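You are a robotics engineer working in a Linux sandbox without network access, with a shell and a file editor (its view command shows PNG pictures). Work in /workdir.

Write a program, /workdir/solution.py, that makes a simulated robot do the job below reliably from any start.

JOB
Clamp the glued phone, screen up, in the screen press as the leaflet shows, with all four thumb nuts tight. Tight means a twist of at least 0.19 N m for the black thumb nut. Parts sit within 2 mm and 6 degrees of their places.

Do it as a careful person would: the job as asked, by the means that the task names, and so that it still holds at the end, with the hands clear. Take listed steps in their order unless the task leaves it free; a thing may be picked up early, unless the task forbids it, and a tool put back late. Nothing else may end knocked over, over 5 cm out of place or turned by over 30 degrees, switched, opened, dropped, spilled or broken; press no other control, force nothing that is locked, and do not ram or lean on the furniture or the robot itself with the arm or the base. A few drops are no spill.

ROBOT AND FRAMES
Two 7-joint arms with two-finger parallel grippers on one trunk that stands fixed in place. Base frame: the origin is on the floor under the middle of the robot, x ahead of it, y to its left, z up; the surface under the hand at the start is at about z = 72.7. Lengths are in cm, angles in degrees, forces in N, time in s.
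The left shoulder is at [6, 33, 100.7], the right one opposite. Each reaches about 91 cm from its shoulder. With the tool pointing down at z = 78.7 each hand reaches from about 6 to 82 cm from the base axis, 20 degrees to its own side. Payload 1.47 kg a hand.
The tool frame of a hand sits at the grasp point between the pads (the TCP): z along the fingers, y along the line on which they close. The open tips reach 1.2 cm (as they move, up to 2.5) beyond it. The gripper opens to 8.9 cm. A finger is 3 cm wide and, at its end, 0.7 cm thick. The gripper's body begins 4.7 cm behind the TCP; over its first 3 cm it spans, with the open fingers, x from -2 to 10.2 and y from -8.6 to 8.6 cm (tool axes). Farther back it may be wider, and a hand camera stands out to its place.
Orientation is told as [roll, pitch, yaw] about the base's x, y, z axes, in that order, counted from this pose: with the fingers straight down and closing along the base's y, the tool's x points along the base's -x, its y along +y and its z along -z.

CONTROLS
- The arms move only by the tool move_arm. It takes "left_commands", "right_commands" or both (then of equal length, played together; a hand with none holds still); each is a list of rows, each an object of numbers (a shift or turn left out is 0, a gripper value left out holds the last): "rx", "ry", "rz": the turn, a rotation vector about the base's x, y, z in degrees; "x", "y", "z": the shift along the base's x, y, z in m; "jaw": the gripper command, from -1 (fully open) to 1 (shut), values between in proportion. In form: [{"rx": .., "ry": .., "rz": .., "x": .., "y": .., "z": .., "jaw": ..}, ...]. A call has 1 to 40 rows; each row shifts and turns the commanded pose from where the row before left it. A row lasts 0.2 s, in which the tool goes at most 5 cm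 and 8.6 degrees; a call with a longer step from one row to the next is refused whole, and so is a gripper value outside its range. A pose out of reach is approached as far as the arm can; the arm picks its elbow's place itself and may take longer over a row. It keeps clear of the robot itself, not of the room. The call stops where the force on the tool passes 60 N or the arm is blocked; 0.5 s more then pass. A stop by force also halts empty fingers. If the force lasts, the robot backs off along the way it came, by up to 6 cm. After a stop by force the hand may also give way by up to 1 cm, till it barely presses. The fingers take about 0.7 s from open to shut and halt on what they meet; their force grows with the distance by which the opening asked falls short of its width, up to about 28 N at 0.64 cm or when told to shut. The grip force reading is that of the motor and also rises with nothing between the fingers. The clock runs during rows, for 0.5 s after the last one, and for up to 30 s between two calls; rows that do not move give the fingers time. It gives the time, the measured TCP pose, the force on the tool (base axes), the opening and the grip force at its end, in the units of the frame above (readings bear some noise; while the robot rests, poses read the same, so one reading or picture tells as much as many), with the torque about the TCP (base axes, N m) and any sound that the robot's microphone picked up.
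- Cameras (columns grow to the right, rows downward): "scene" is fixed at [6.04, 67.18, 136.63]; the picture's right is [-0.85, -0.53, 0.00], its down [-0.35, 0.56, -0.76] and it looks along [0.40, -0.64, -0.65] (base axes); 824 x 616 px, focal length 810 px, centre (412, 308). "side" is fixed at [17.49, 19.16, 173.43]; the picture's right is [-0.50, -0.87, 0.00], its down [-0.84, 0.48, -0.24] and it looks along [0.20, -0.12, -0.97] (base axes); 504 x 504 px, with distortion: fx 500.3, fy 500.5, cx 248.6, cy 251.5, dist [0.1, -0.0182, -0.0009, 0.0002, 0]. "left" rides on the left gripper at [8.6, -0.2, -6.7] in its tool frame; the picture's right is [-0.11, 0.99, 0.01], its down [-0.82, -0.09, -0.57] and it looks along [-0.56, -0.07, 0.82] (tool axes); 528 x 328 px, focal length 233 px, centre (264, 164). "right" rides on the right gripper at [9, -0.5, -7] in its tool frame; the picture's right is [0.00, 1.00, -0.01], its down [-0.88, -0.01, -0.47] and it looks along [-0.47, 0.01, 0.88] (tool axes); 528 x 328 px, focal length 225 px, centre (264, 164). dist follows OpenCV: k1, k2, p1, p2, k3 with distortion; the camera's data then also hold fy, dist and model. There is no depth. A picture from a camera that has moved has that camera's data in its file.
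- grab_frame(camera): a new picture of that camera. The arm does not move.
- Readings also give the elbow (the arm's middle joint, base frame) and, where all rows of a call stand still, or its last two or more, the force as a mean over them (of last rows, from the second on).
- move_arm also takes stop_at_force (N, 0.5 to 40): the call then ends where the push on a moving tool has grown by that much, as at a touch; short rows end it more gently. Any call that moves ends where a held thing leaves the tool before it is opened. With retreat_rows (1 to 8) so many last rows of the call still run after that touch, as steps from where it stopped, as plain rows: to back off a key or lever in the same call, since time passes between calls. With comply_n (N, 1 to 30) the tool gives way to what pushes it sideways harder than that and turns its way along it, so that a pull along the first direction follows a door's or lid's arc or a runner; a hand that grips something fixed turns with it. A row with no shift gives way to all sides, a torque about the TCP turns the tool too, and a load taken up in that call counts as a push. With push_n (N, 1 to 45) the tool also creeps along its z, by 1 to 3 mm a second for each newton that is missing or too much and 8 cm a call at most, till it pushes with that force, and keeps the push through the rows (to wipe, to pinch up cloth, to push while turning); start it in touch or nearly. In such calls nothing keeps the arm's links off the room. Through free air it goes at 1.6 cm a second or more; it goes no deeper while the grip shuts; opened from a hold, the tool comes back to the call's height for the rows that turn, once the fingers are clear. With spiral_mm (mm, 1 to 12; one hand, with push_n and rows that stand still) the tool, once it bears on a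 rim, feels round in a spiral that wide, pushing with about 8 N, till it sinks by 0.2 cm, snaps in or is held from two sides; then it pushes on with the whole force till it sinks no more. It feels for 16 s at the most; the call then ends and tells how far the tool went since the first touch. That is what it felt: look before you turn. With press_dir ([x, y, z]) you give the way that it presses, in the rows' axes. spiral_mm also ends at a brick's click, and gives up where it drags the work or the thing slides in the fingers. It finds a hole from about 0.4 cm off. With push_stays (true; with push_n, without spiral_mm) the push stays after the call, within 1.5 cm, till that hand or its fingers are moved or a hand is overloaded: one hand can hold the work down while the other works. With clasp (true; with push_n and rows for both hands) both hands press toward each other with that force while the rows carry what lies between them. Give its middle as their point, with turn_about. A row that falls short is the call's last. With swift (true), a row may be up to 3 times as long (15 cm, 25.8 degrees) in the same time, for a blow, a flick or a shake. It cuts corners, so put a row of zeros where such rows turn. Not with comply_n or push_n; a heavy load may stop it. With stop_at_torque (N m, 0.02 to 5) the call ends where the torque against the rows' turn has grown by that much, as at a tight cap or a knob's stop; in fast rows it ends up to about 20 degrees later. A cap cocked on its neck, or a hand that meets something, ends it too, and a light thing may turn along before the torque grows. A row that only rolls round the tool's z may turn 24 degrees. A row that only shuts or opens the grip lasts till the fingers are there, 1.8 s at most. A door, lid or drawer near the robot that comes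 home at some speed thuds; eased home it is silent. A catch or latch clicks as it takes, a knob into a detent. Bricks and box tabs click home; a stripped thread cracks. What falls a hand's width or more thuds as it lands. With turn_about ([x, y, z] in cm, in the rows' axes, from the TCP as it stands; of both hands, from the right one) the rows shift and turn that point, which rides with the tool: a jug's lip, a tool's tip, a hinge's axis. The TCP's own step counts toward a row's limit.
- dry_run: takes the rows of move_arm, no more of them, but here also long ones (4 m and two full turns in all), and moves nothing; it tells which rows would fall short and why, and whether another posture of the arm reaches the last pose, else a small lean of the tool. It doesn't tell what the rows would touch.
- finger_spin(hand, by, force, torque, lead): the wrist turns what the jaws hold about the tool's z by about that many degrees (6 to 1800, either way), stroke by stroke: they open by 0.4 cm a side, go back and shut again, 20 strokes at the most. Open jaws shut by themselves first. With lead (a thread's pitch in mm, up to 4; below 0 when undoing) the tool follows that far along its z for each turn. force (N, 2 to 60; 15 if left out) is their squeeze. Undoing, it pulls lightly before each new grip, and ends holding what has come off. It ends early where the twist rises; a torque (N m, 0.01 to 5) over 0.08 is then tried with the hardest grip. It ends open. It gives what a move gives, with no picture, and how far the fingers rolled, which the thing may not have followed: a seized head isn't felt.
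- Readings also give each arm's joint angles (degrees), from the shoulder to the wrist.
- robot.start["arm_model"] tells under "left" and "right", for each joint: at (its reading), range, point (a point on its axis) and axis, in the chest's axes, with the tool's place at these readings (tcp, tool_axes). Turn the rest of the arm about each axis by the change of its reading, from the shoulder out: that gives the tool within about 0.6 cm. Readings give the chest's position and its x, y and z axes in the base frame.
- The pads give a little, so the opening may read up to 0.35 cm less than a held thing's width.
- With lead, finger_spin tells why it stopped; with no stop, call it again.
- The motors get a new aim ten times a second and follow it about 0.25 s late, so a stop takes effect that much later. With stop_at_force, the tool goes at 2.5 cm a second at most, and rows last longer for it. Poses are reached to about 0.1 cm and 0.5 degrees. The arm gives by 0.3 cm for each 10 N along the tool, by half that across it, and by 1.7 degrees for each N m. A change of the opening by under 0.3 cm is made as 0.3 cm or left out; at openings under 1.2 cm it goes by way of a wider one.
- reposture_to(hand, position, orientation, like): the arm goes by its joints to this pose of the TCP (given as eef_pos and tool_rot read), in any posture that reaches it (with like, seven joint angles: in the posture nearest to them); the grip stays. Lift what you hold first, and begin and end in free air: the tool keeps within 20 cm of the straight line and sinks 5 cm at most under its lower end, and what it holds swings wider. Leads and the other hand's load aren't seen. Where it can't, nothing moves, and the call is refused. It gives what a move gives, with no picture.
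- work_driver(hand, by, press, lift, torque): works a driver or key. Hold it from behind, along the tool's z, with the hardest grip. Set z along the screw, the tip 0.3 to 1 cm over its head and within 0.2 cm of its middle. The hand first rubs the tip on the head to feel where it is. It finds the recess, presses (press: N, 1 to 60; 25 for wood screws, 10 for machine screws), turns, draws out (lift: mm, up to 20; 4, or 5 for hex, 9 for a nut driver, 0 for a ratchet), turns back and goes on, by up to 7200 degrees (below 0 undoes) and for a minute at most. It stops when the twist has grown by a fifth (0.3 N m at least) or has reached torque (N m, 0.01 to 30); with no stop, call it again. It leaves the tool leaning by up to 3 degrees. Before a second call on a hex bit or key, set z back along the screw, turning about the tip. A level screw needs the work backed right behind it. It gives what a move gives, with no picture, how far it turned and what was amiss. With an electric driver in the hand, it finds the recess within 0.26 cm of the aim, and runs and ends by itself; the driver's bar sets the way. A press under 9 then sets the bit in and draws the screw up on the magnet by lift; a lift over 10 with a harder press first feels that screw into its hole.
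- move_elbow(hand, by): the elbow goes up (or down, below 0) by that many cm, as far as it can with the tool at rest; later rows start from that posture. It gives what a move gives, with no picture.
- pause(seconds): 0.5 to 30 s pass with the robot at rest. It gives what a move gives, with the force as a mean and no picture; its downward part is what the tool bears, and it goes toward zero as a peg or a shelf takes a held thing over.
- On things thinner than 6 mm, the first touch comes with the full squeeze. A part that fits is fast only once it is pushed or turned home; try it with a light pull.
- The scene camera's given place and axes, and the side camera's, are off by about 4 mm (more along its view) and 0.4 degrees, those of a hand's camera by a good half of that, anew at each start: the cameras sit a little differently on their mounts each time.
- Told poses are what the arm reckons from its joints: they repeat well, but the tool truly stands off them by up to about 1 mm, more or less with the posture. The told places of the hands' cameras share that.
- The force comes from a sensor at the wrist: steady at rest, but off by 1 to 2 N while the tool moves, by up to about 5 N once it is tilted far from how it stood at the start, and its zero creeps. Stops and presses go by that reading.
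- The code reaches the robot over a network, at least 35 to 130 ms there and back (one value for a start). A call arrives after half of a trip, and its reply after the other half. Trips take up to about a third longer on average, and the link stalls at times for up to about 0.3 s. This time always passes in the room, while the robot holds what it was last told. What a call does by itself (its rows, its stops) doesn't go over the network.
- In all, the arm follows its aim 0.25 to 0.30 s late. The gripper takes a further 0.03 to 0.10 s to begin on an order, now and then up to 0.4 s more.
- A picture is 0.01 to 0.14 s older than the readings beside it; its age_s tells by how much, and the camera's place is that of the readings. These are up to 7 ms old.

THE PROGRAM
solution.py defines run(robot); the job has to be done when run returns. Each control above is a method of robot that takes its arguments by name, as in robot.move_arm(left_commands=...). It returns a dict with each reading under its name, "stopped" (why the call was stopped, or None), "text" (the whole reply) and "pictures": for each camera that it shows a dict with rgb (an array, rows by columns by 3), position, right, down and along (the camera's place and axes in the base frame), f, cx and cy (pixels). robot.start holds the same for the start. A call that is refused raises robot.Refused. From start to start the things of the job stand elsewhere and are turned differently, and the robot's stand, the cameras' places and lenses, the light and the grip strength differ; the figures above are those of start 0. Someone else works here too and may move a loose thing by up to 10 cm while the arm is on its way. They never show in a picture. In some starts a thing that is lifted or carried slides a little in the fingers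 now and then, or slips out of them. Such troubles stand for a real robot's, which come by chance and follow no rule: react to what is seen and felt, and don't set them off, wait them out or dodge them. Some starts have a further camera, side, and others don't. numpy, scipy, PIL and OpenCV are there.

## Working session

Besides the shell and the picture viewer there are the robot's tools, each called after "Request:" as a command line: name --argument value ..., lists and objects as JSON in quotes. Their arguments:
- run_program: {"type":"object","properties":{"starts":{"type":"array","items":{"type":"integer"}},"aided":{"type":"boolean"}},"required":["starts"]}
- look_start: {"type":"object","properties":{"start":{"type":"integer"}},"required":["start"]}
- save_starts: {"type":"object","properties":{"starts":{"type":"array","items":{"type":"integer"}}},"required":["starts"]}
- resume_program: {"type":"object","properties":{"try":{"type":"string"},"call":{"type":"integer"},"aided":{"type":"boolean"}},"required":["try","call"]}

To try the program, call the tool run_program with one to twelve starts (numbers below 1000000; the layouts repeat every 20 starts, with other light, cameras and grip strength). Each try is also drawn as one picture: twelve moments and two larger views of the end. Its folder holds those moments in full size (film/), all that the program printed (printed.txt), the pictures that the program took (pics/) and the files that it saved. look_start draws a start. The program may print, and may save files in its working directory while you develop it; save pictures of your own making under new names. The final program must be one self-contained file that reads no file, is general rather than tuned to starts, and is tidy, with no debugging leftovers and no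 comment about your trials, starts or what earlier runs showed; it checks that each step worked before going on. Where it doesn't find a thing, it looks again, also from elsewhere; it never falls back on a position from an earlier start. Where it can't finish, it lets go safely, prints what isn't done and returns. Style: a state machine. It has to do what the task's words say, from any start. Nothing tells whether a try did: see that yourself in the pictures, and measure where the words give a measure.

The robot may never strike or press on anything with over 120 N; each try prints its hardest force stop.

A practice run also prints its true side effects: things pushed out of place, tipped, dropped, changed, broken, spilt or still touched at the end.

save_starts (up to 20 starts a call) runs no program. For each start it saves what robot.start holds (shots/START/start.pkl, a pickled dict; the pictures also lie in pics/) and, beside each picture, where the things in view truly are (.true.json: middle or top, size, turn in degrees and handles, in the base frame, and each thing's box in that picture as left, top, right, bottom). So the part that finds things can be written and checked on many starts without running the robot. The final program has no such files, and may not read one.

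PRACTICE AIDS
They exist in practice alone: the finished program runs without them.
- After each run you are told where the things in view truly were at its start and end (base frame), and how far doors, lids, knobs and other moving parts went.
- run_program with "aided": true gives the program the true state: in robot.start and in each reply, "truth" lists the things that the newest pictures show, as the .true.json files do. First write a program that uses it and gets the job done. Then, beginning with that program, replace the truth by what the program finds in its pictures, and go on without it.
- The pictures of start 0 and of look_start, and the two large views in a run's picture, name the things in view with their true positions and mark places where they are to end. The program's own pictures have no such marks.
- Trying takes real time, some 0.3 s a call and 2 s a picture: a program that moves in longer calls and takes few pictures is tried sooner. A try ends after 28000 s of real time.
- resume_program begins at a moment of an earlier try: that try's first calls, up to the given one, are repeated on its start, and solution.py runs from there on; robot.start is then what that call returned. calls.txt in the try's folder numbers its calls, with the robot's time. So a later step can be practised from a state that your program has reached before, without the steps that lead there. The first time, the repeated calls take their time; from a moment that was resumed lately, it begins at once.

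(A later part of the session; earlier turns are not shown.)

View /workdir/tmp/m1.png

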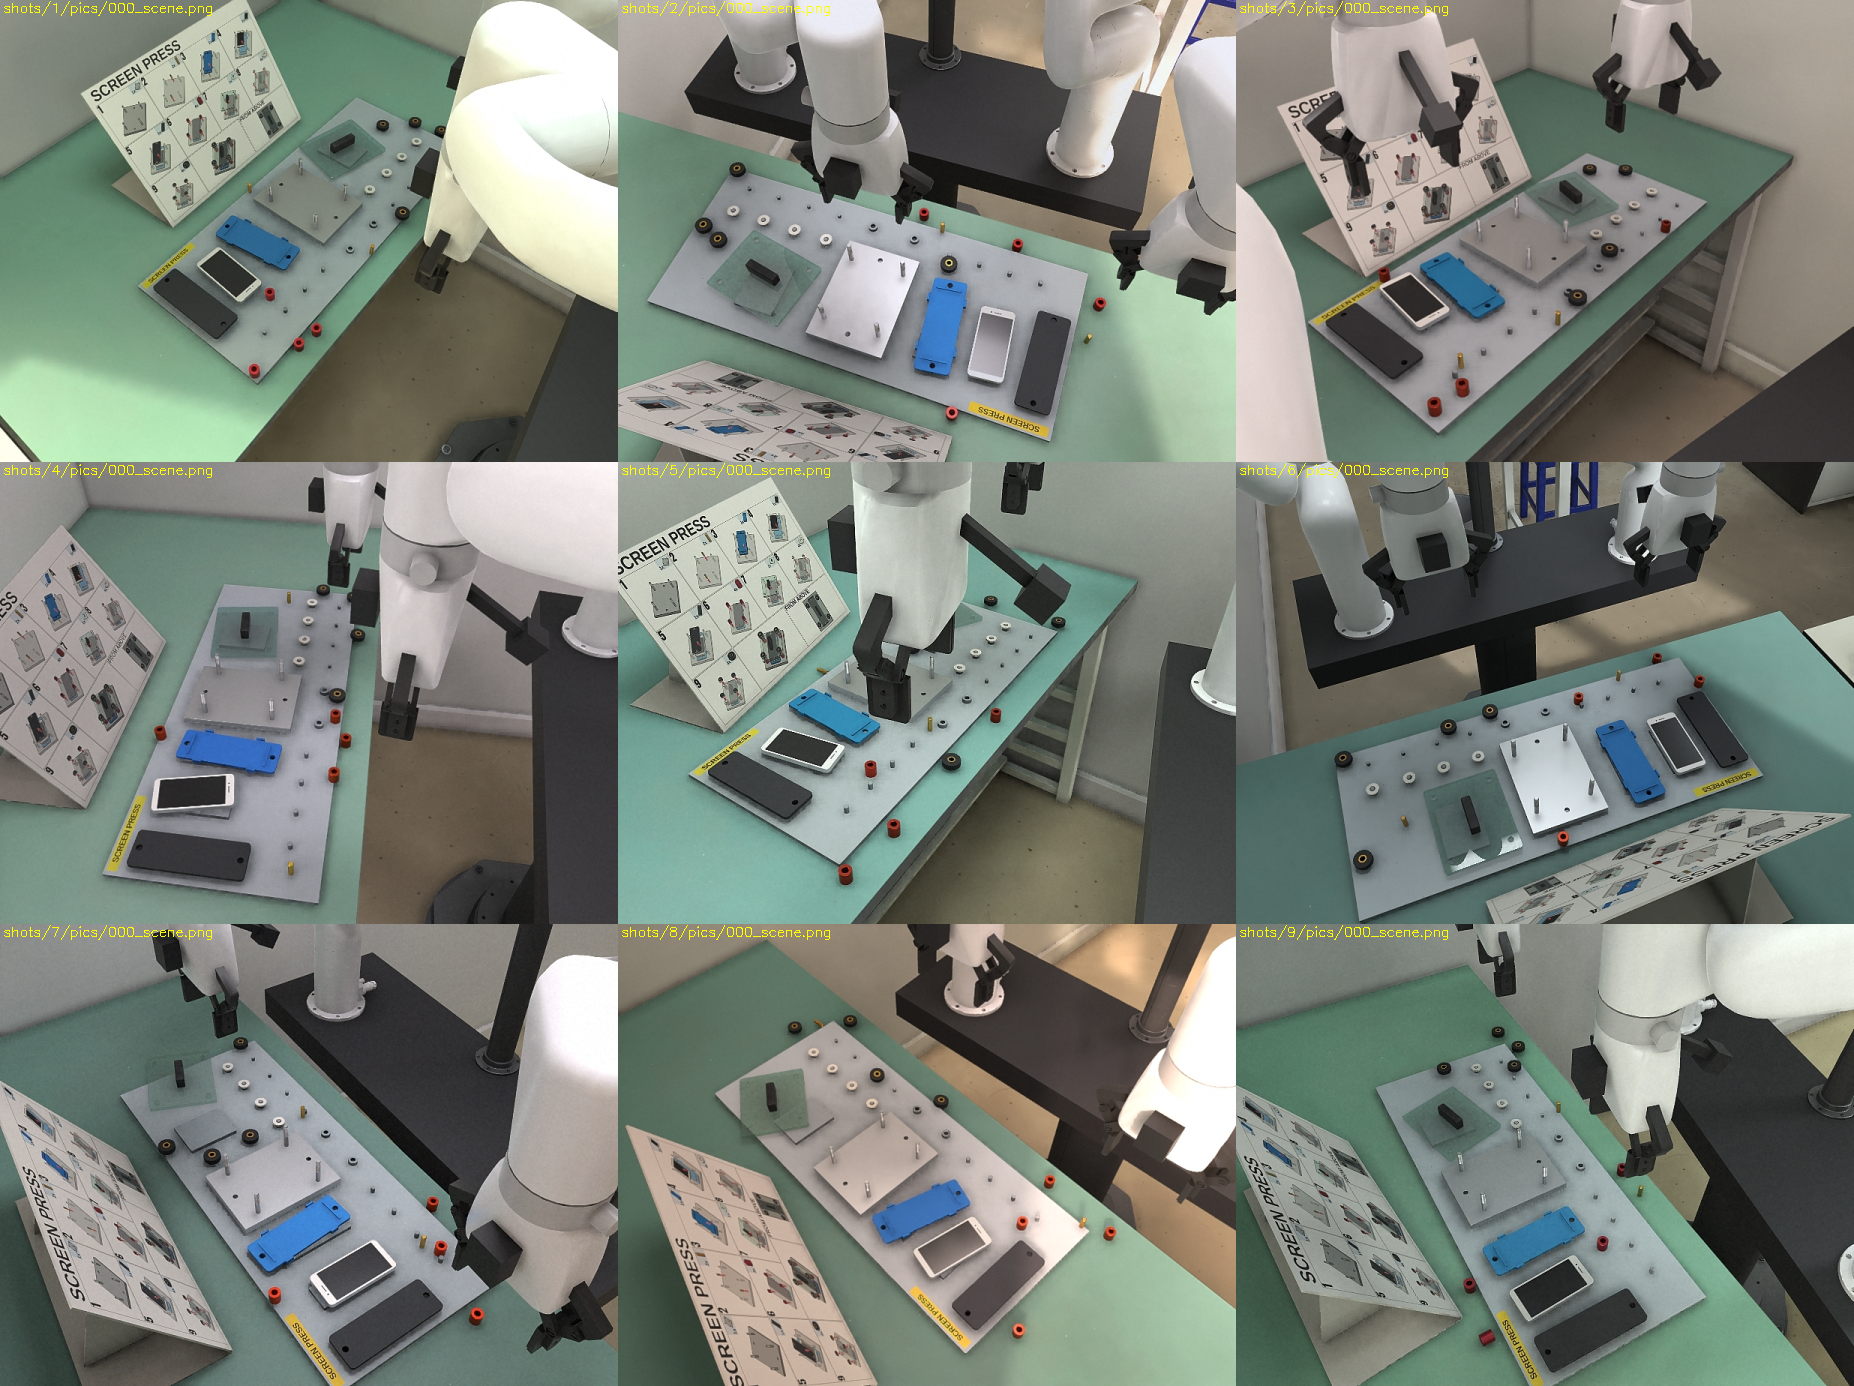

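View /workdir/tmp/m2.png

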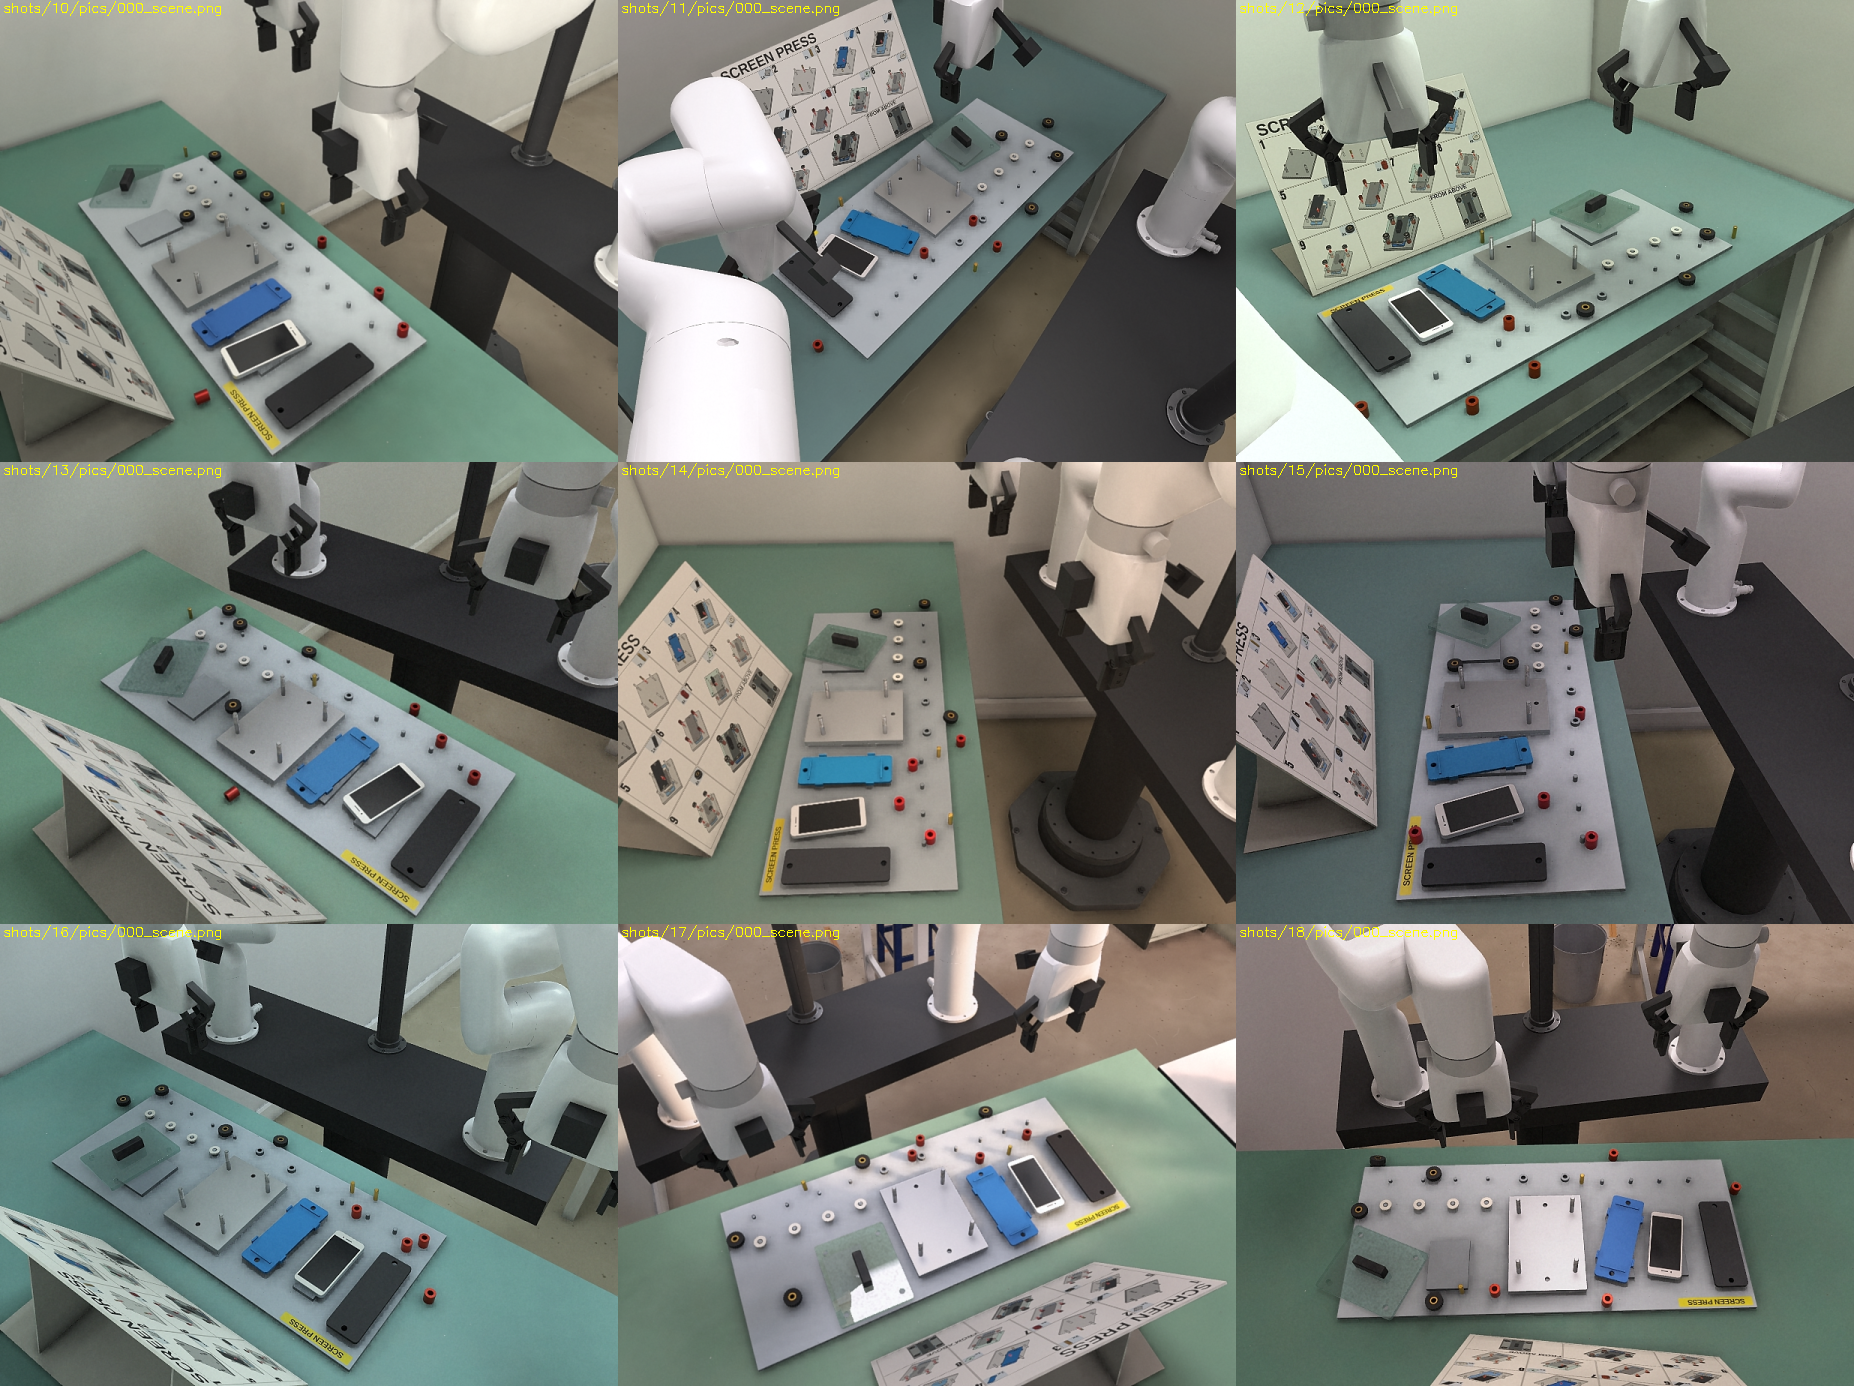

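```bash
cd /workdir; python3 - <<'E'
import json,glob,pickle
for s in range(20):
    T={}
    for f in glob.glob(f'/workdir/shots/{s}/pics/*.true.json'):
        for t in json.load(open(f))['things']:
            T[(t['name'],tuple(t['centre']))]=t
    print('==',s,len(T))
    last=None;line=''
    for k in sorted(T):
        t=T[k]
        if t['name'] in ('white washer',): continue
        n=t['name'].split()[-1]
        if n!=last: line+=' |'+n
        last=n
        line+=' (%.0f,%.0f,%.1f%s%s)'%(t['centre'][0],t['centre'][1],t['foot_top_z'][0],' y%d'%t['yaw'] if n in('mould','phone','pad','plate') else '',' TILT%d'%t['tilt'] if t['tilt'] else '')
        if n=='mould': line+=str(t['size'][1])
    print(line)
E
```

```text
== 0 16
 |nut (34,-11,73.5) (47,-28,73.5) |mould (52,14,74.3 y-86)15.9 |dowel (34,-17,73.5) (41,19,73.5) |plate (55,-15,74.3 y90) |pad (51,31,74.3 y-90) |phone (52,22,74.3 y90) |sleeve (31,4,72.7) (34,28,73.5) (34,37,72.7) (36,21,73.5)
== 1 16
 |nut (52,-14,74.6) (56,-41,73.8) |mould (72,8,75.4 y93)16.2 |dowel (53,-2,74.6) (82,-2,74.6) |plate (72,-23,75.4 y-20) |pad (73,25,75.4 y-95) |phone (72,17,75.4 y82) |sleeve (52,17,73.8) (53,21,73.8) (56,29,74.6) (63,16,74.6)
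== 2 16
 |nut (31,-26,73.7) (37,17,73.7) |mould (48,19,74.4 y96)15.7 |dowel (31,14,73.7) (43,41,72.9) |plate (49,-11,74.4 y-13) |pad (49,36,74.4 y-91) |phone (49,27,74.4 y94) |sleeve (29,10,72.9) (30,27,72.9) (36,42,72.9) (61,24,72.9)
== 3 16
 |nut (44,-5,74.6) (50,-17,74.6) |mould (57,8,75.4 y96)16.3 |dowel (42,0,74.6) (43,16,74.6) |plate (67,-21,75.4 y-93) |pad (54,24,75.4 y-76) |phone (58,16,75.4 y96) |sleeve (38,22,74.6) (39,18,74.6) (50,-30,74.6) (66,17,74.6)
== 4 16
 |nut (51,-4,73.0) (54,-33,73.0) |mould (65,13,73.8 y-87)16.2 |dowel (50,30,73.0) (68,-29,73.0) |plate (72,-16,73.8 y16) |pad (64,31,73.8 y-83) |phone (67,22,73.8 y110) |sleeve (48,5,72.3) (48,13,73.0) (50,1,73.0) (77,12,73.0)
== 5 16
 |nut (37,-48,72.2) (61,-28,72.9) |mould (65,-5,73.7 y73)15.5 |dowel (50,-8,72.9) (74,-17,72.1 TILT90) |plate (60,-41,72.9 y143 TILT3) |pad (68,12,73.7 y-103) |phone (66,4,73.7 y88) |sleeve (41,-15,72.2) (48,12,72.2) (50,21,72.2) (55,4,72.9)
== 6 16
 |nut (41,-16,73.9) (41,-24,73.9) |mould (60,3,74.7 y89)16.3 |dowel (42,10,73.9) (57,-36,73.9) |plate (60,-26,74.7 y89) |pad (60,20,74.7 y-92) |phone (60,12,74.7 y88) |sleeve (40,20,73.1) (44,1,73.9) (49,24,73.9) (69,-13,73.9)
== 7 16
 |nut (41,-7,74.5) (49,-6,74.5) |mould (45,15,75.3 y97)15.9 |dowel (30,26,74.5) (31,-7,74.5) |plate (45,-27,74.5 y159) |pad (42,34,75.3 y-88) |phone (42,25,75.3 y-88) |sleeve (24,21,73.7) (29,29,74.5) (31,39,73.7) (53,22,74.5)
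== 8 16
 |nut (29,-47,73.7) (36,-32,74.3 TILT9) |mould (52,-6,75.2 y69)15.4 |dowel (33,-52,73.5 TILT90) (37,14,74.4) |plate (54,-42,74.4 y143 TILT3) |pad (54,11,75.2 y-95) |phone (54,2,75.2 y74) |sleeve (34,6,73.7) (35,19,73.7) (43,7,74.4) (57,17,73.7)
== 9 16
 |nut (43,-29,72.9) (56,-33,72.9) |mould (51,10,73.7 y102)15.3 |dowel (32,7,72.2) (38,-15,72.9) |plate (58,-18,73.7 y25) |pad (48,26,73.6 y-80) |phone (51,19,73.7 y104) |sleeve (33,1,72.2) (42,14,72.9) (62,22,71.8 TILT90) (62,14,72.2)
== 10 16
 |nut (45,-22,72.4) (61,-25,73.2) |mould (64,2,74.0 y95)15.7 |dowel (44,-16,72.4) (51,-47,72.4) |plate (66,-42,73.2 y145) |pad (62,20,74.0 y-87) |phone (65,11,74.0 y85) |sleeve (44,11,72.4) (44,-4,72.4) (46,20,73.2) (76,12,72.1 TILT90)
== 11 16
 |nut (33,-38,74.3) (40,-47,73.6) |mould (52,1,75.0 y101)15.2 |dowel (33,-3,73.6) (63,-0,74.3) |plate (53,-29,75.0 y72) |pad (55,17,75.0 y-97) |phone (54,9,75.0 y-85) |sleeve (32,-10,73.6) (39,-12,74.3) (42,-0,74.3) (47,26,73.6)
== 12 16
 |nut (46,-8,73.5) (54,-38,73.5) |mould (59,7,74.2 y109)15.2 |dowel (53,-43,72.8) (73,-2,72.8) |plate (71,-25,73.5 y-156 TILT5) |pad (55,23,74.2 y-79) |phone (56,15,74.2 y99) |sleeve (37,15,72.8) (39,5,72.8) (42,27,72.8) (48,4,73.5)
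== 13 16
 |nut (30,-35,74.3) (51,-18,74.3) |mould (53,4,75.1 y77)16.1 |dowel (35,-42,73.5) (39,-9,74.3) |plate (49,-35,74.2 y110 TILT3) |pad (56,22,75.0 y-98) |phone (54,13,75.0 y-113) |sleeve (35,9,73.5) (39,16,74.3) (44,23,74.3) (65,-7,73.1 TILT90)
== 14 16
 |nut (47,5,73.3 TILT10) (49,-10,74.3) |mould (68,12,75.0 y76)15.4 |dowel (52,13,74.3) (54,26,74.3) |plate (63,-20,74.3 y55 TILT5) |pad (72,29,75.0 y-104) |phone (72,20,75.0 y-96) |sleeve (47,11,73.5) (57,14,74.3) (58,28,74.3) (61,21,74.3)
== 15 16
 |nut (36,-27,73.6) (60,-20,73.6) |mould (58,4,74.4 y-88)16.0 |dowel (39,-21,73.6) (66,-5,73.6) |plate (56,-33,73.6 y-131 TILT3) |pad (59,22,74.4 y-97) |phone (59,14,74.4 y-81) |sleeve (41,-3,73.6) (45,21,73.6) (50,14,73.6) (68,16,73.6)
== 16 16
 |nut (30,-0,72.1 TILT10) (34,-10,73.1) |mould (47,14,73.8 y-94)15.6 |dowel (32,22,73.1) (33,18,73.1) |plate (49,-20,73.1 y-100 TILT5) |pad (49,31,73.8 y-92) |phone (48,23,73.8 y88) |sleeve (36,33,73.1) (37,21,73.1) (38,31,73.1) (44,38,72.3)
== 17 16
 |nut (39,20,73.2 TILT9) (42,-34,74.2) |mould (59,10,75.0 y87)16.4 |dowel (38,-20,74.2) (50,18,74.2) |plate (59,-18,75.0 y83) |pad (60,28,75.0 y-96) |phone (59,18,75.0 y-97) |sleeve (39,5,74.2) (42,1,74.2) (49,24,74.2) (49,12,74.2)
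== 18 16
 |nut (31,-27,74.5) (37,-40,74.5) |mould (49,6,75.3 y66)16.4 |dowel (36,1,74.5) (55,-23,74.5) |plate (49,-38,74.3 y148 TILT3) |pad (52,23,75.3 y-97) |phone (52,13,75.3 y-108) |sleeve (31,8,73.7) (42,30,73.7) (56,-17,74.5) (60,1,74.5)
== 19 16
 |nut (50,-13,72.0) (56,-12,72.8) |mould (69,3,73.6 y-69)15.6 |dowel (53,-29,72.0) (58,-16,72.8) |plate (74,-37,72.8 y-165 TILT3) |pad (66,19,73.5 y-82) |phone (66,10,73.6 y105) |sleeve (48,8,72.0) (52,1,72.8) (53,-8,72.8) (54,19,72.8)
```

Request:
look_start --start 1

```text
t: 0.0
left_eef_pos: [36.37, 14.5, 107.96]
left_tool_rot: [0.1, -0.1, -0.2]
left_force: [0.0, 0.0, 0.0]
left_ft_torque: [0.0, 0.0, 0.0]
left_width: 8.9
left_grip_force: 0.1
left_joint angles: [57.5, -25.8, -20.3, 121.5, -8.8, 83.0, -140.0]
left_elbow: [3.09, 41.0, 129.21]
right_eef_pos: [43.9, -14.65, 99.48]
right_tool_rot: [0.1, 0.0, -0.1]
right_force: [0.0, 0.0, 0.0]
right_ft_torque: [0.0, 0.0, 0.0]
right_width: 8.9
right_grip_force: 0.1
right_joint angles: [66.8, -13.2, -37.8, 123.2, -8.6, 67.5, -146.9]
right_elbow: [7.9, -36.69, 130.2]
chest position: [-0.01, 0.0, 100.7]
chest axes: [[1.0, -0.0003, 0.0], [0.0003, 1.0, 0.0], [0.0, 0.0, 1.0]]
pictures: runs/002_start1/pics/000_scene.png, runs/002_start1/pics/000_right.png, runs/002_start1/pics/000_left.png, runs/002_start1/pics/000_side.png
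```

View /workdir/runs/002_start1/pics/000_scene.png

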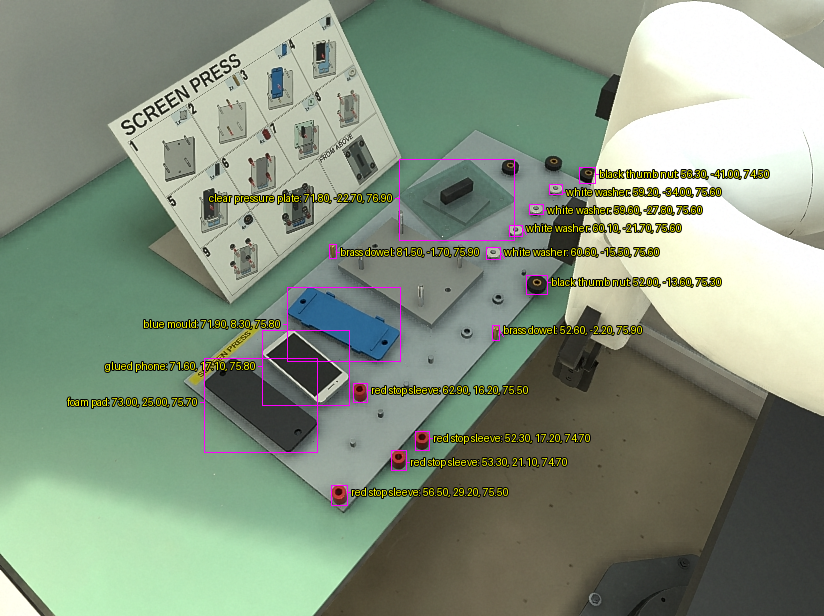

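```bash
cd /workdir; python3 - <<'E'
import cv2,numpy as np
im=cv2.imread('shots/5/pics/000_scene.png')
c=im[0:370,0:320]
a=cv2.resize(c,None,fx=3,fy=3,interpolation=cv2.INTER_CUBIC)
cv2.imwrite('tmp/a.png',a)
E
```

```text
(no output)
```

View /workdir/tmp/a.png

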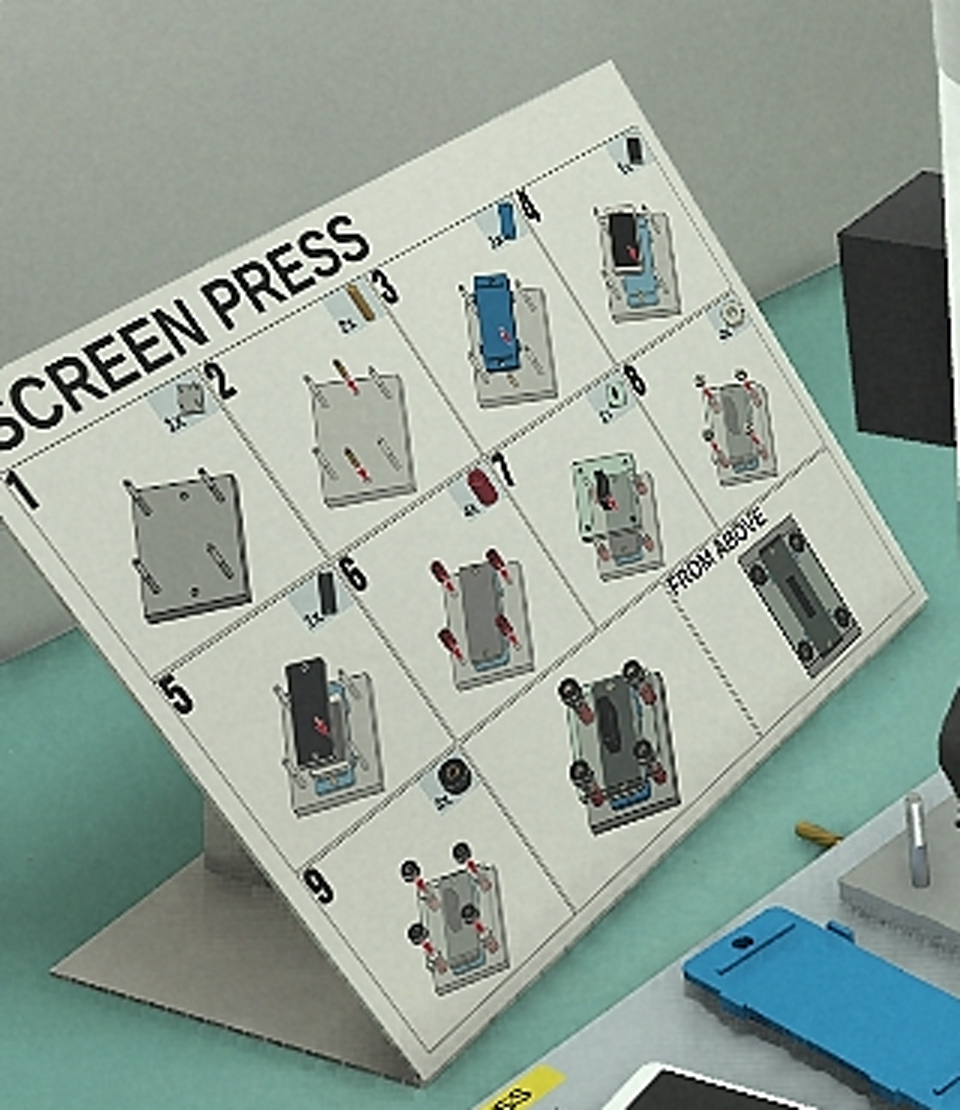

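Request:
save_starts --starts '[20,21,22,25,28,29,41,45,61,1001,1005,1014]'

```text
shots/20: start.pkl, pics/000_scene.true.json, pics/000_right.true.json, pics/000_left.true.json, pics/000_side.true.json
shots/21: start.pkl, pics/000_scene.true.json, pics/000_right.true.json, pics/000_left.true.json, pics/000_side.true.json
shots/22: start.pkl, pics/000_scene.true.json, pics/000_right.true.json, pics/000_left.true.json, pics/000_side.true.json
shots/25: start.pkl, pics/000_scene.true.json, pics/000_right.true.json, pics/000_left.true.json, pics/000_side.true.json
shots/28: start.pkl, pics/000_scene.true.json, pics/000_right.true.json, pics/000_left.true.json, pics/000_side.true.json
shots/29: start.pkl, pics/000_scene.true.json, pics/000_right.true.json, pics/000_left.true.json, pics/000_side.true.json
shots/41: start.pkl, pics/000_scene.true.json, pics/000_right.true.json, pics/000_left.true.json, pics/000_side.true.json
shots/45: start.pkl, pics/000_scene.true.json, pics/000_right.true.json, pics/000_left.true.json, pics/000_side.true.json
shots/61: start.pkl, pics/000_scene.true.json, pics/000_right.true.json, pics/000_left.true.json, pics/000_side.true.json
shots/1001: start.pkl, pics/000_scene.true.json, pics/000_right.true.json, pics/000_left.true.json, pics/000_side.true.json
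shots/1005: start.pkl, pics/000_scene.true.json, pics/000_right.true.json, pics/000_left.true.json, pics/000_side.true.json
shots/1014: start.pkl, pics/000_scene.true.json, pics/000_right.true.json, pics/000_left.true.json, pics/000_side.true.json
```

```bash
cd /workdir; python3 - <<'E'
import json,glob,pickle
for s in (0,20,1,21,41,61,1001,5,25,45,1005,14,1014):
    T={}
    for f in glob.glob(f'/workdir/shots/{s}/pics/*.true.json'):
        for t in json.load(open(f))['things']:
            T[(t['name'],tuple(t['centre']))]=t
    d=pickle.load(open(f'/workdir/shots/{s}/start.pkl','rb'))
    last=None;line='%d %s'%(s,len(d['pictures']))
    for k in sorted(T):
        t=T[k]
        n=t['name'].split()[-1]
        if n not in ('mould','dowel','plate'): continue
        if n!=last: line+=' |'+n
        last=n
        line+=' (%.1f,%.1f,%.1f%s%s)'%(t['centre'][0],t['centre'][1],t['foot_top_z'][0],' y%d'%t['yaw'] if n in('mould','phone','pad','plate') else '',' TILT%d'%t['tilt'] if t['tilt'] else '')
        if n=='mould': line+=str(t['size'][1])
    print(line)
E
cat > xlib.py <<'E'
import numpy as np, cv2, pickle, time
from scipy.spatial.transform import Rotation as Rot
R0=np.diag([-1.,1.,-1.])
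def RR(roll=0,pitch=0,yaw=0): return Rot.from_euler('xyz',[roll,pitch,yaw],degrees=True).as_matrix()@R0
class X:
    def __init__(s,robot):
        s.r=robot; s.last=robot.start; s.n=0
    def pose(s,h): return np.array(s.last[h+'_eef_pos'],float), RR(*s.last[h+'_tool_rot'])
    def rows(s,h,p,R,step=4.0,jaw=None):
        p0,Ra=s.pose(h); d=np.array(p)-p0; rv=Rot.from_matrix(R@Ra.T).as_rotvec(degrees=True)
        n=int(max(1,np.ceil(np.linalg.norm(d)/step),np.ceil(np.linalg.norm(rv)/8)))
        row=dict(x=d[0]/n/100,y=d[1]/n/100,z=d[2]/n/100,rx=rv[0]/n,ry=rv[1]/n,rz=rv[2]/n)
        row={k:float(v) for k,v in row.items()}
        if jaw is not None: row['jaw']=jaw
        return [row]*n
    def mv(s,h,rows,**kw):
        s.last=s.r.move_arm(**{h+'_commands':rows},**kw); return s.last
    def go(s,h,p,R,step=4.0,jaw=None,**kw):
        o=s.mv(h,s.rows(h,p,R,step,jaw),**kw)
        print('go',h,np.round(p,2),'->',o[h+'_eef_pos'],o[h+'_tool_rot'],'F',o[h+'_force'],'w',o[h+'_width'],o['stopped'],'t',o['t'])
        return o
    def shot(s,c,name):
        o=s.r.grab_frame(camera=c)
        pickle.dump(dict(o,last={k:v for k,v in s.last.items() if k!='pictures'}),open(name+'.pkl','wb'))
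        return o
E
cat > x1.py <<'E'
def run(robot):
    x=X(robot)
    o=x.go('left',[42,40,105],RR())
    print(o['text'], list(o), list(o['pictures']))
    o=x.go('right',[46,1,92],RR()); o=x.shot('right','a0'); print(o['text'],list(o))
    x.go('right',[52,1,85],RR()); x.shot('right','a1')
    x.go('right',[52,14,82],RR()); x.shot('right','a2')
    x.go('right',[52,24,82],RR()); x.shot('right','a3')
    x.go('right',[55,-14,83],RR()); x.shot('right','a4')
    x.go('right',[40,-14,80],RR()); x.shot('right','a5')
    x.go('right',[40,20,83],RR()); 
    x.go('right',[40,20,79],RR()); x.shot('right','a6')
    x.go('right',[45,5,100],RR())
    for j in (-0.5,0,0.5,0.75,1,-1):
        o=x.mv('right',[{'jaw':j}]); print(j,o['right_width'],o['right_grip_force'],o['t']); x.shot('right','j%g'%j)
    x.go('right',[60,5,100],RR(0,-20,0)); x.shot('right','b0')
    x.go('right',[68,-4,103],RR(0,-20,0)); x.shot('right','b1')
    x.go('right',[68,10,103],RR(0,-20,0)); x.shot('right','b2')
    x.go('right',[62,3,90],RR(0,-20,0)); x.shot('right','b3')
    x.go('right',[45,0,100],RR())
    o=robot.dry_run(right_commands=[{'x':0.4,'z':-0.2}]); print(o)
    o=robot.dry_run(right_commands=[{'rz':170}]); print(o)
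    o=robot.dry_run(right_commands=[{'rz':-170}]); print(o)
    o=robot.finger_spin(hand='right',by=200,lead=1.0); print(o)
E
cat xlib.py x1.py > solution.py
```

```text
0 4 |mould (52.1,14.2,74.3 y-86)15.9 |dowel (33.8,-16.8,73.5) (40.8,18.8,73.5) |plate (54.8,-14.7,74.3 y90)
20 4 |mould (52.1,14.2,74.3 y-86)15.9 |dowel (33.8,-16.8,73.5) (40.8,18.8,73.5) |plate (54.9,-14.6,74.3 y90)
1 4 |mould (71.9,8.3,75.4 y93)16.2 |dowel (52.6,-2.2,74.6) (81.5,-1.7,74.6) |plate (71.8,-22.7,75.4 y-20)
21 4 |mould (71.9,8.3,75.4 y93)16.2 |dowel (52.6,-2.2,74.6) (81.5,-1.7,74.6) |plate (71.8,-22.7,75.4 y-20)
41 4 |mould (71.9,8.3,75.4 y93)16.2 |dowel (52.6,-2.2,74.6) (81.5,-1.7,74.6) |plate (71.8,-22.7,75.4 y-20)
61 4 |mould (71.9,8.3,75.4 y93)16.2 |dowel (52.6,-2.2,74.6) (81.5,-1.7,74.6) |plate (71.8,-22.7,75.4 y-20)
1001 4 |mould (71.9,8.3,75.4 y93)16.2 |dowel (52.6,-2.2,74.6) (81.5,-1.7,74.6) |plate (71.8,-22.7,75.4 y-20)
5 4 |mould (65.2,-4.9,73.7 y73)15.5 |dowel (49.9,-7.8,72.9) (73.5,-16.8,72.1 TILT90) |plate (60.5,-41.0,72.9 y143 TILT3)
25 4 |mould (65.2,-5.0,73.7 y73)15.5 |dowel (49.9,-7.8,72.9) (73.5,-16.8,72.1 TILT90) |plate (60.5,-41.0,72.9 y143 TILT3)
45 4 |mould (65.2,-4.9,73.7 y73)15.5 |dowel (49.9,-7.8,72.9) (74.0,-16.9,72.1 TILT90) |plate (60.5,-41.0,72.9 y143 TILT3)
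1005 4 |mould (65.2,-5.0,73.7 y73)15.5 |dowel (49.9,-7.8,72.9) (73.5,-16.8,72.1 TILT90) |plate (60.5,-41.0,72.9 y143 TILT3)
14 4 |mould (68.0,12.1,75.0 y76)15.4 |dowel (52.0,12.7,74.3) (53.9,25.7,74.3) |plate (62.9,-19.7,74.3 y55 TILT5)
1014 4 |mould (68.0,12.1,75.0 y76)15.4 |dowel (52.0,12.7,74.3) (53.9,25.7,74.3) |plate (62.9,-19.7,74.3 y55 TILT5)
```

Request:
run_program --starts '[0]' --aided true

```text
start 0: the program ran to its end; ended at 38 s after 42 calls; force stops 0; side effects: none; picture: runs/004_start0/film.png
truly, at the start (base frame, cm): brass dowel middle [40.8, 18.8, 74.8], turned 30.0 degrees; brass dowel middle [33.8, -16.8, 74.8], turned -158.0 degrees; blue mould middle [52.1, 14.2, 74.7], turned -86.0 degrees; glued phone middle [51.9, 22.0, 74.7], turned 90.0 degrees; foam pad middle [51.0, 30.6, 74.6], turned -90.0 degrees; clear pressure plate middle [54.8, -14.7, 75.7], turned 90.0 degrees; red stop sleeve middle [31.2, 4.5, 73.7], turned 5.0 degrees; white washer middle [42.0, -9.9, 74.5], turned 89.0 degrees; red stop sleeve middle [35.5, 20.7, 74.4], turned -158.0 degrees; white washer middle [41.9, -15.8, 74.5], turned 88.0 degrees; red stop sleeve middle [34.5, 37.0, 73.7], turned -9.0 degrees; white washer middle [41.8, -21.8, 74.5], turned -89.0 degrees; red stop sleeve middle [33.8, 28.3, 74.4], turned -11.0 degrees; white washer middle [41.8, -27.9, 74.5], turned -99.0 degrees; black thumb nut middle [33.8, -11.4, 74.2], turned -125.0 degrees; black thumb nut middle [46.8, -27.5, 74.2], turned 166.0 degrees
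truly, at the end (base frame, cm): brass dowel middle [40.8, 18.8, 74.8], turned 30.0 degrees; brass dowel middle [33.8, -16.8, 74.8], turned -158.0 degrees; blue mould middle [52.1, 14.2, 74.7], turned -86.0 degrees; glued phone middle [51.9, 22.0, 74.7], turned 90.0 degrees; foam pad middle [51.0, 30.6, 74.6], turned -90.0 degrees; clear pressure plate middle [54.8, -14.7, 75.7], turned 90.0 degrees; red stop sleeve middle [31.2, 4.5, 73.7], turned 5.0 degrees; white washer middle [42.0, -9.9, 74.5], turned 89.0 degrees; red stop sleeve middle [35.5, 20.7, 74.4], turned -158.0 degrees; white washer middle [41.9, -15.8, 74.5], turned 88.0 degrees; red stop sleeve middle [34.5, 37.0, 73.7], turned -9.0 degrees; white washer middle [41.8, -21.8, 74.5], turned -89.0 degrees; red stop sleeve middle [33.8, 28.3, 74.4], turned -11.0 degrees; white washer middle [41.8, -27.9, 74.5], turned -99.0 degrees; black thumb nut middle [33.8, -11.4, 74.2], turned -125.0 degrees; black thumb nut middle [46.8, -27.5, 74.2], turned 166.0 degrees
, -0.02], 'right_width': 0.0, 'right_grip_force': 23.5, 'right_joint angles': [30.3, 7.0, 10.5, 103.2, -1.0, 70.0, -139.0], 'right_elbow': [13.0, -27.82, 129.2], 'chest position': [0.01, -0.0, 100.68], 'chest axes': [[1.0, 0.0, 0.0], [0.0, 1.0, 0.0], [0.0, 0.0, 1.0]], 'fingers rolled': 0.0, 'strokes': 0, 'truth': [{'name': 'brass dowel', 'centre': [40.8, 18.8, 74.8], 'size': [0.8, 0.8, 2.6], 'yaw': 30.0, 'tilt': 0, 'foot_top_z': [73.5, 76.1]}, {'name': 'brass dowel', 'centre': [33.8, -16.8, 74.8], 'size': [0.8, 0.8, 2.6], 'yaw': -158.0, 'tilt': 0, 'foot_top_z': [73.5, 76.1]}, {'name': 'blue mould', 'centre': [52.1, 14.2, 74.7], 'size': [6.4, 15.9, 0.8], 'yaw': -86.0, 'tilt': 0, 'foot_top_z': [74.3, 75.0]}, {'name': 'glued phone', 'centre': [51.9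, 22.0, 74.7], 'size': [5.6, 11.8, 0.8], 'yaw': 90.0, 'tilt': 0, 'foot_top_z': [74.3, 75.0]}, {'name': 'foam pad', 'centre': [51.0, 30.6, 74.6], 'size': [5.4, 15.9, 0.6], 'yaw': -90.0, 'tilt': 0, 'foot_top_z': [74.3, 74.9]}, {'name': 'clear pressure plate', 'centre': [54.8, -14.7, 75.7], 'size': [12.2, 14.7, 2.9], 'yaw': 90.0, 'tilt': 0, 'foot_top_z': [74.3, 77.2]}, {'name': 'red stop sleeve', 'centre': [31.2, 4.5, 73.7], 'size': [1.7, 1.7, 1.9], 'yaw': 5.0, 'tilt': 0, 'foot_top_z': [72.7, 74.6]}, {'name': 'white washer', 'centre': [42.0, -9.9, 74.5], 'size': [2.1, 2.1, 0.4], 'yaw': 89.0, 'tilt': 0, 'foot_top_z': [74.3, 74.7]}, {'name': 'red stop sleeve', 'centre': [35.5, 20.7, 74.4], 'size': [1.7, 1.7, 1.9], 'yaw': -158.0, 'tilt': 0, 'foot_top_z': [73.5, 75.4]}, {'name': 'white washer', 'centre': [41.9, -15.8, 74.5], 'size': [2.1, 2.1, 0.4], 'yaw': 88.0, 'tilt': 0, 'foot_top_z': [74.3, 74.7]}, {'name': 'red stop sleeve', 'centre': [34.5, 37.0, 73.7], 'size': [1.7, 1.7, 1.9], 'yaw': -9.0, 'tilt': 0, 'foot_top_z': [72.7, 74.6]}, {'name': 'white washer', 'centre': [41.8, -21.8, 74.5], 'size': [2.1, 2.1, 0.4], 'yaw': -89.0, 'tilt': 0, 'foot_top_z': [74.3, 74.7]}, {'name': 'red stop sleeve', 'centre': [33.8, 28.3, 74.4], 'size': [1.7, 1.7, 1.9], 'yaw': -11.0, 'tilt': 0, 'foot_top_z': [73.5, 75.4]}, {'name': 'white washer', 'centre': [41.8, -27.9, 74.5], 'size': [2.1, 2.1, 0.4], 'yaw': -99.0, 'tilt': 0, 'foot_top_z': [74.3, 74.7]}, {'name': 'black thumb nut', 'centre': [33.8, -11.4, 74.2], 'size': [2.9, 2.9, 1.5], 'yaw': -125.0, 'tilt': 0, 'foot_top_z': [73.5, 74.9]}, {'name': 'black thumb nut', 'centre': [46.8, -27.5, 74.2], 'size': [2.9, 2.9, 1.5], 'yaw': 166.0, 'tilt': 0, 'foot_top_z': [73.5, 74.9]}], 'pictures': {}}
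```

```bash
cd /workdir; ls runs/004_start0 runs/004_start0/pics | tr '\n' ' '; cut -c1-700 runs/004_start0/printed.txt | grep -v '^left_\|^right_\|^chest'; head -c 900 runs/004_start0/calls.txt
```

```text
runs/004_start0: a0.pkl a1.pkl a2.pkl a3.pkl a4.pkl a5.pkl a6.pkl b0.pkl b1.pkl b2.pkl b3.pkl calls.txt film film.png j-0.5.pkl j-1.pkl j0.5.pkl j0.75.pkl j0.pkl j1.pkl pics printed.txt solution.py  runs/004_start0/pics: 000_left.json 000_left.png 000_right.json 000_right.png 000_scene.json 000_scene.png 000_side.json 000_side.png 003_right.json 003_right.png 005_right.json 005_right.png 008_right.json 008_right.png 010_right.json 010_right.png 012_right.json 012_right.png 015_right.json 015_right.png 018_right.json 018_right.png 022_right.json 022_right.png 024_right.json 024_right.png 026_right.json 026_right.png 028_right.json 028_right.png 031_right.json 031_right.png 033_right.json 033_right.png 035_right.json 035_right.png 037_right.json 037_right.png 040_right.json 040_right.png 042_right.json 042_right.png go left [ 42  40 105] -> [42.0, 39.98, 104.99] [-0.1, 0.0, -0.1] F [0.1, 0.1, -0.1] w 8.88 None t 0.8
t: 0.8
left joints allow a turn about the tool's z of: [360.0, -80.0]
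go right [46  1 92] -> [46.03, 1.09, 91.98] [-0.2, 0.0, 0.2] F [0.0, 0.1, 0.3] w 8.88 None t 2.1
taken ['stopped', 'text', 'taken', 'truth', 'pictures']
go right [52  1 85] -> [51.98, 0.9, 84.9] [0.3, 0.1, -0.1] F [-0.1, 0.1, 0.1] w 8.88 None t 3.6
go right [52 14 82] -> [52.01, 14.06, 82.01] [-0.5, 0.0, -0.1] F [-0.1, 0.0, 0.0] w 8.88 None t 5.2
go right [52 24 82] -> [51.91, 22.89, 82.04] [0.2, -0.3, -0.1] F [-0.2, 0.1, -0.1] w 8.88 None t 6.8
go right [ 55 -14  83] -> [54.97, -14.02, 83.07] [0.1, 0.2, 0.1] F [0.1, 0.2, 0.0] w 8.88 None t 9.9
go right [ 40 -14  80] -> [40.06, -14.02, 79.96] [0.2, -0.1, 0.1] F [0.3, 0.4, 0.0] w 8.88 None t 11.4
go right [40 20 83] -> [39.99, 20.0, 82.96] [-0.2, 0.0, 0.0] F [0.0, -0.1, -0.2] w 8.88 None t 14.0
go right [40 20 79] -> [39.99, 20.16, 79.22] [0.2, 0.0, 0.0] F [-0.1, 0.3, 0.7] w 8.88 None t 14.9
go right [ 45   5 100] -> [45.0, 4.78, 99.78] [0.1, 0.1, -0.1] F [0.0, -0.2, -0.5] w 8.88 None t 17.0
-0.5 6.67 0.1 18.1
0 4.4 0.1 19.2
0.5 2.2 0.0 20.4
0.75 1.07 0.2 21.6
1 0.0 22.7 22.7
-1 8.88 0.1 24.3
go right [ 60   5 100] -> [59.96, 4.91, 100.03] [0.0, -19.7, 0.0] F [-0.3, -0.1, -0.1] w 8.88 None t 25.9
go right [ 68  -4 103] -> [67.96, -3.82, 102.97] [0.2, -19.8, 0.0] F [-0.4, 0.3, 0.0] w 8.88 None t 27.4
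go right [ 68  10 103] -> [67.93, 8.75, 102.97] [-0.2, -20.2, 0.1] F [-0.2, 0.2, 0.0] w 8.88 None t 29.9
go right [62  3 90] -> [62.05, 3.06, 89.98] [-0.1, -20.2, 0.1] F [0.0, -0.1, 0.0] w 8.88 None t 32.6
go right [ 45   0 100] -> [44.98, 0.05, 99.98] [0.2, 0.1, 0.0] F [-0.2, -0.1, -0.2] w 8.85 None t 34.5
{'stopped': None, 'text': 'right hand would fall short: row 1 (row 1: the arm is stretched; short by 17.5 cm and 0.0 degrees; no clear posture reaches the last pose from here)', 'right hand would fall short': 'row 1 (row 1: the arm is stretched; short by 17.5 cm and 0.0 degrees; no clear posture reaches the last pose from here)', 'truth': [{'name': 'brass dowel', 'centre': [40.8, 18.8, 74.8], 'size': [0.8, 0.8, 2.6], 'yaw': 30.0, 'tilt': 0, 'foot_top_z': [73.5, 76.1]}, {'name': 'brass dowel', 'centre': [33.8, -16.8, 74.8], 'size': [0.8, 0.8, 2.6], 'yaw': -158.0, 'tilt': 0, 'foot_top_z': [73.5, 76.1]}, {'name': 'blue mould', 'centre': [52.1, 14.2, 74.7], 'size': [6.4, 15.9, 0.8], 'yaw': -86.0
{'stopped': None, 'text': 'right hand would fall short: row 1 (row 1: joint 7 at its end (1 is at the shoulder); short by 0.0 cm and 87.0 degrees; another posture of the arm reaches the last pose)', 'right hand would fall short': 'row 1 (row 1: joint 7 at its end (1 is at the shoulder); short by 0.0 cm and 87.0 degrees; another posture of the arm reaches the last pose)', 'truth': [{'name': 'brass dowel', 'centre': [40.8, 18.8, 74.8], 'size': [0.8, 0.8, 2.6], 'yaw': 30.0, 'tilt': 0, 'foot_top_z': [73.5, 76.1]}, {'name': 'brass dowel', 'centre': [33.8, -16.8, 74.8], 'size': [0.8, 0.8, 2.6], 'yaw': -158.0, 'tilt': 0, 'foot_top_z': [73.5, 76.1]}, {'name': 'blue mould', 'centre': [52.1, 14.2, 74.
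{'stopped': None, 'text': 'every row is in reach', 'every row is in reach': '', 'truth': [{'name': 'brass dowel', 'centre': [40.8, 18.8, 74.8], 'size': [0.8, 0.8, 2.6], 'yaw': 30.0, 'tilt': 0, 'foot_top_z': [73.5, 76.1]}, {'name': 'brass dowel', 'centre': [33.8, -16.8, 74.8], 'size': [0.8, 0.8, 2.6], 'yaw': -158.0, 'tilt': 0, 'foot_top_z': [73.5, 76.1]}, {'name': 'blue mould', 'centre': [52.1, 14.2, 74.7], 'size': [6.4, 15.9, 0.8], 'yaw': -86.0, 'tilt': 0, 'foot_top_z': [74.3, 75.0]}, {'name': 'glued phone', 'centre': [51.9, 22.0, 74.7], 'size': [5.6, 11.8, 0.8], 'yaw': 90.0, 'tilt': 0, 'foot_top_z': [74.3, 75.0]}, {'name': 'foam pad', 'centre': [51.0, 30.6, 74.6], 'size': [5.4, 15.9, 0.6], 
{'stopped': 'the jaws are shut, and hold nothing', 'text': 't: 37.6\nleft_eef_pos: [42.0, 40.01, 104.98]\nleft_tool_rot: [0.0, 0.0, 0.0]\nleft_force: [-0.4, 0.1, 0.1]\nleft_mean force: [-0.18, 0.14, 0.04]\nleft_ft_torque: [-0.01, -0.07, -0.01]\nleft_width: 8.88\nleft_grip_force: 0.1\nleft_joint angles: [-44.5, -25.2, 27.2, 124.6, 11.5, 78.3, 158.0]\nleft_elbow: [1.8, 25.49, 129.21]\nright_eef_pos: [45.01, 0.06, 99.98]\nright_tool_rot: [0.2, 0.2, 0.0]\nright_force: [0.1, 0.0, 0.1]\nright_mean force: [0.08, -0.03, 0.14]\nright_ft_torque: [0.0, 0.02, -0.02]\nright_width: 0.0\nright_grip_force: 23.5\nright_joint angles: [30.3, 7.0, 10.5, 103.2, -1.0, 70.0, -139.0]\nright_elbow: [13.0, -27.82, 12
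1 0.8 s move_arm
2 2.1 s move_arm
3 2.2 s grab_frame
4 3.6 s move_arm
5 3.7 s grab_frame
6 5.2 s move_arm
7 5.3 s grab_frame
8 6.8 s move_arm
9 6.9 s grab_frame
10 9.9 s move_arm
11 10.0 s grab_frame
12 11.4 s move_arm
13 11.6 s grab_frame
14 14.0 s move_arm
15 14.9 s move_arm
16 15.0 s grab_frame
17 17.0 s move_arm
18 18.1 s move_arm
19 18.2 s grab_frame
20 19.2 s move_arm
21 19.3 s grab_frame
22 20.4 s move_arm
23 20.5 s grab_frame
24 21.6 s move_arm
25 21.7 s grab_frame
26 22.7 s move_arm
27 22.8 s grab_frame
28 24.3 s move_arm
29 24.4 s grab_frame
30 25.9 s move_arm
31 26.0 s grab_frame
32 27.4 s move_arm
33 27.5 s grab_frame
34 29.9 s move_arm
35 30.0 s grab_frame
36 32.6 s move_arm
37 32.7 s grab_frame
38 34.5 s move_arm
39 34.6 s dry_run
40 34.8 s dry_run
41 34.8 s dry_run
42 37.6 s finger_spin
```

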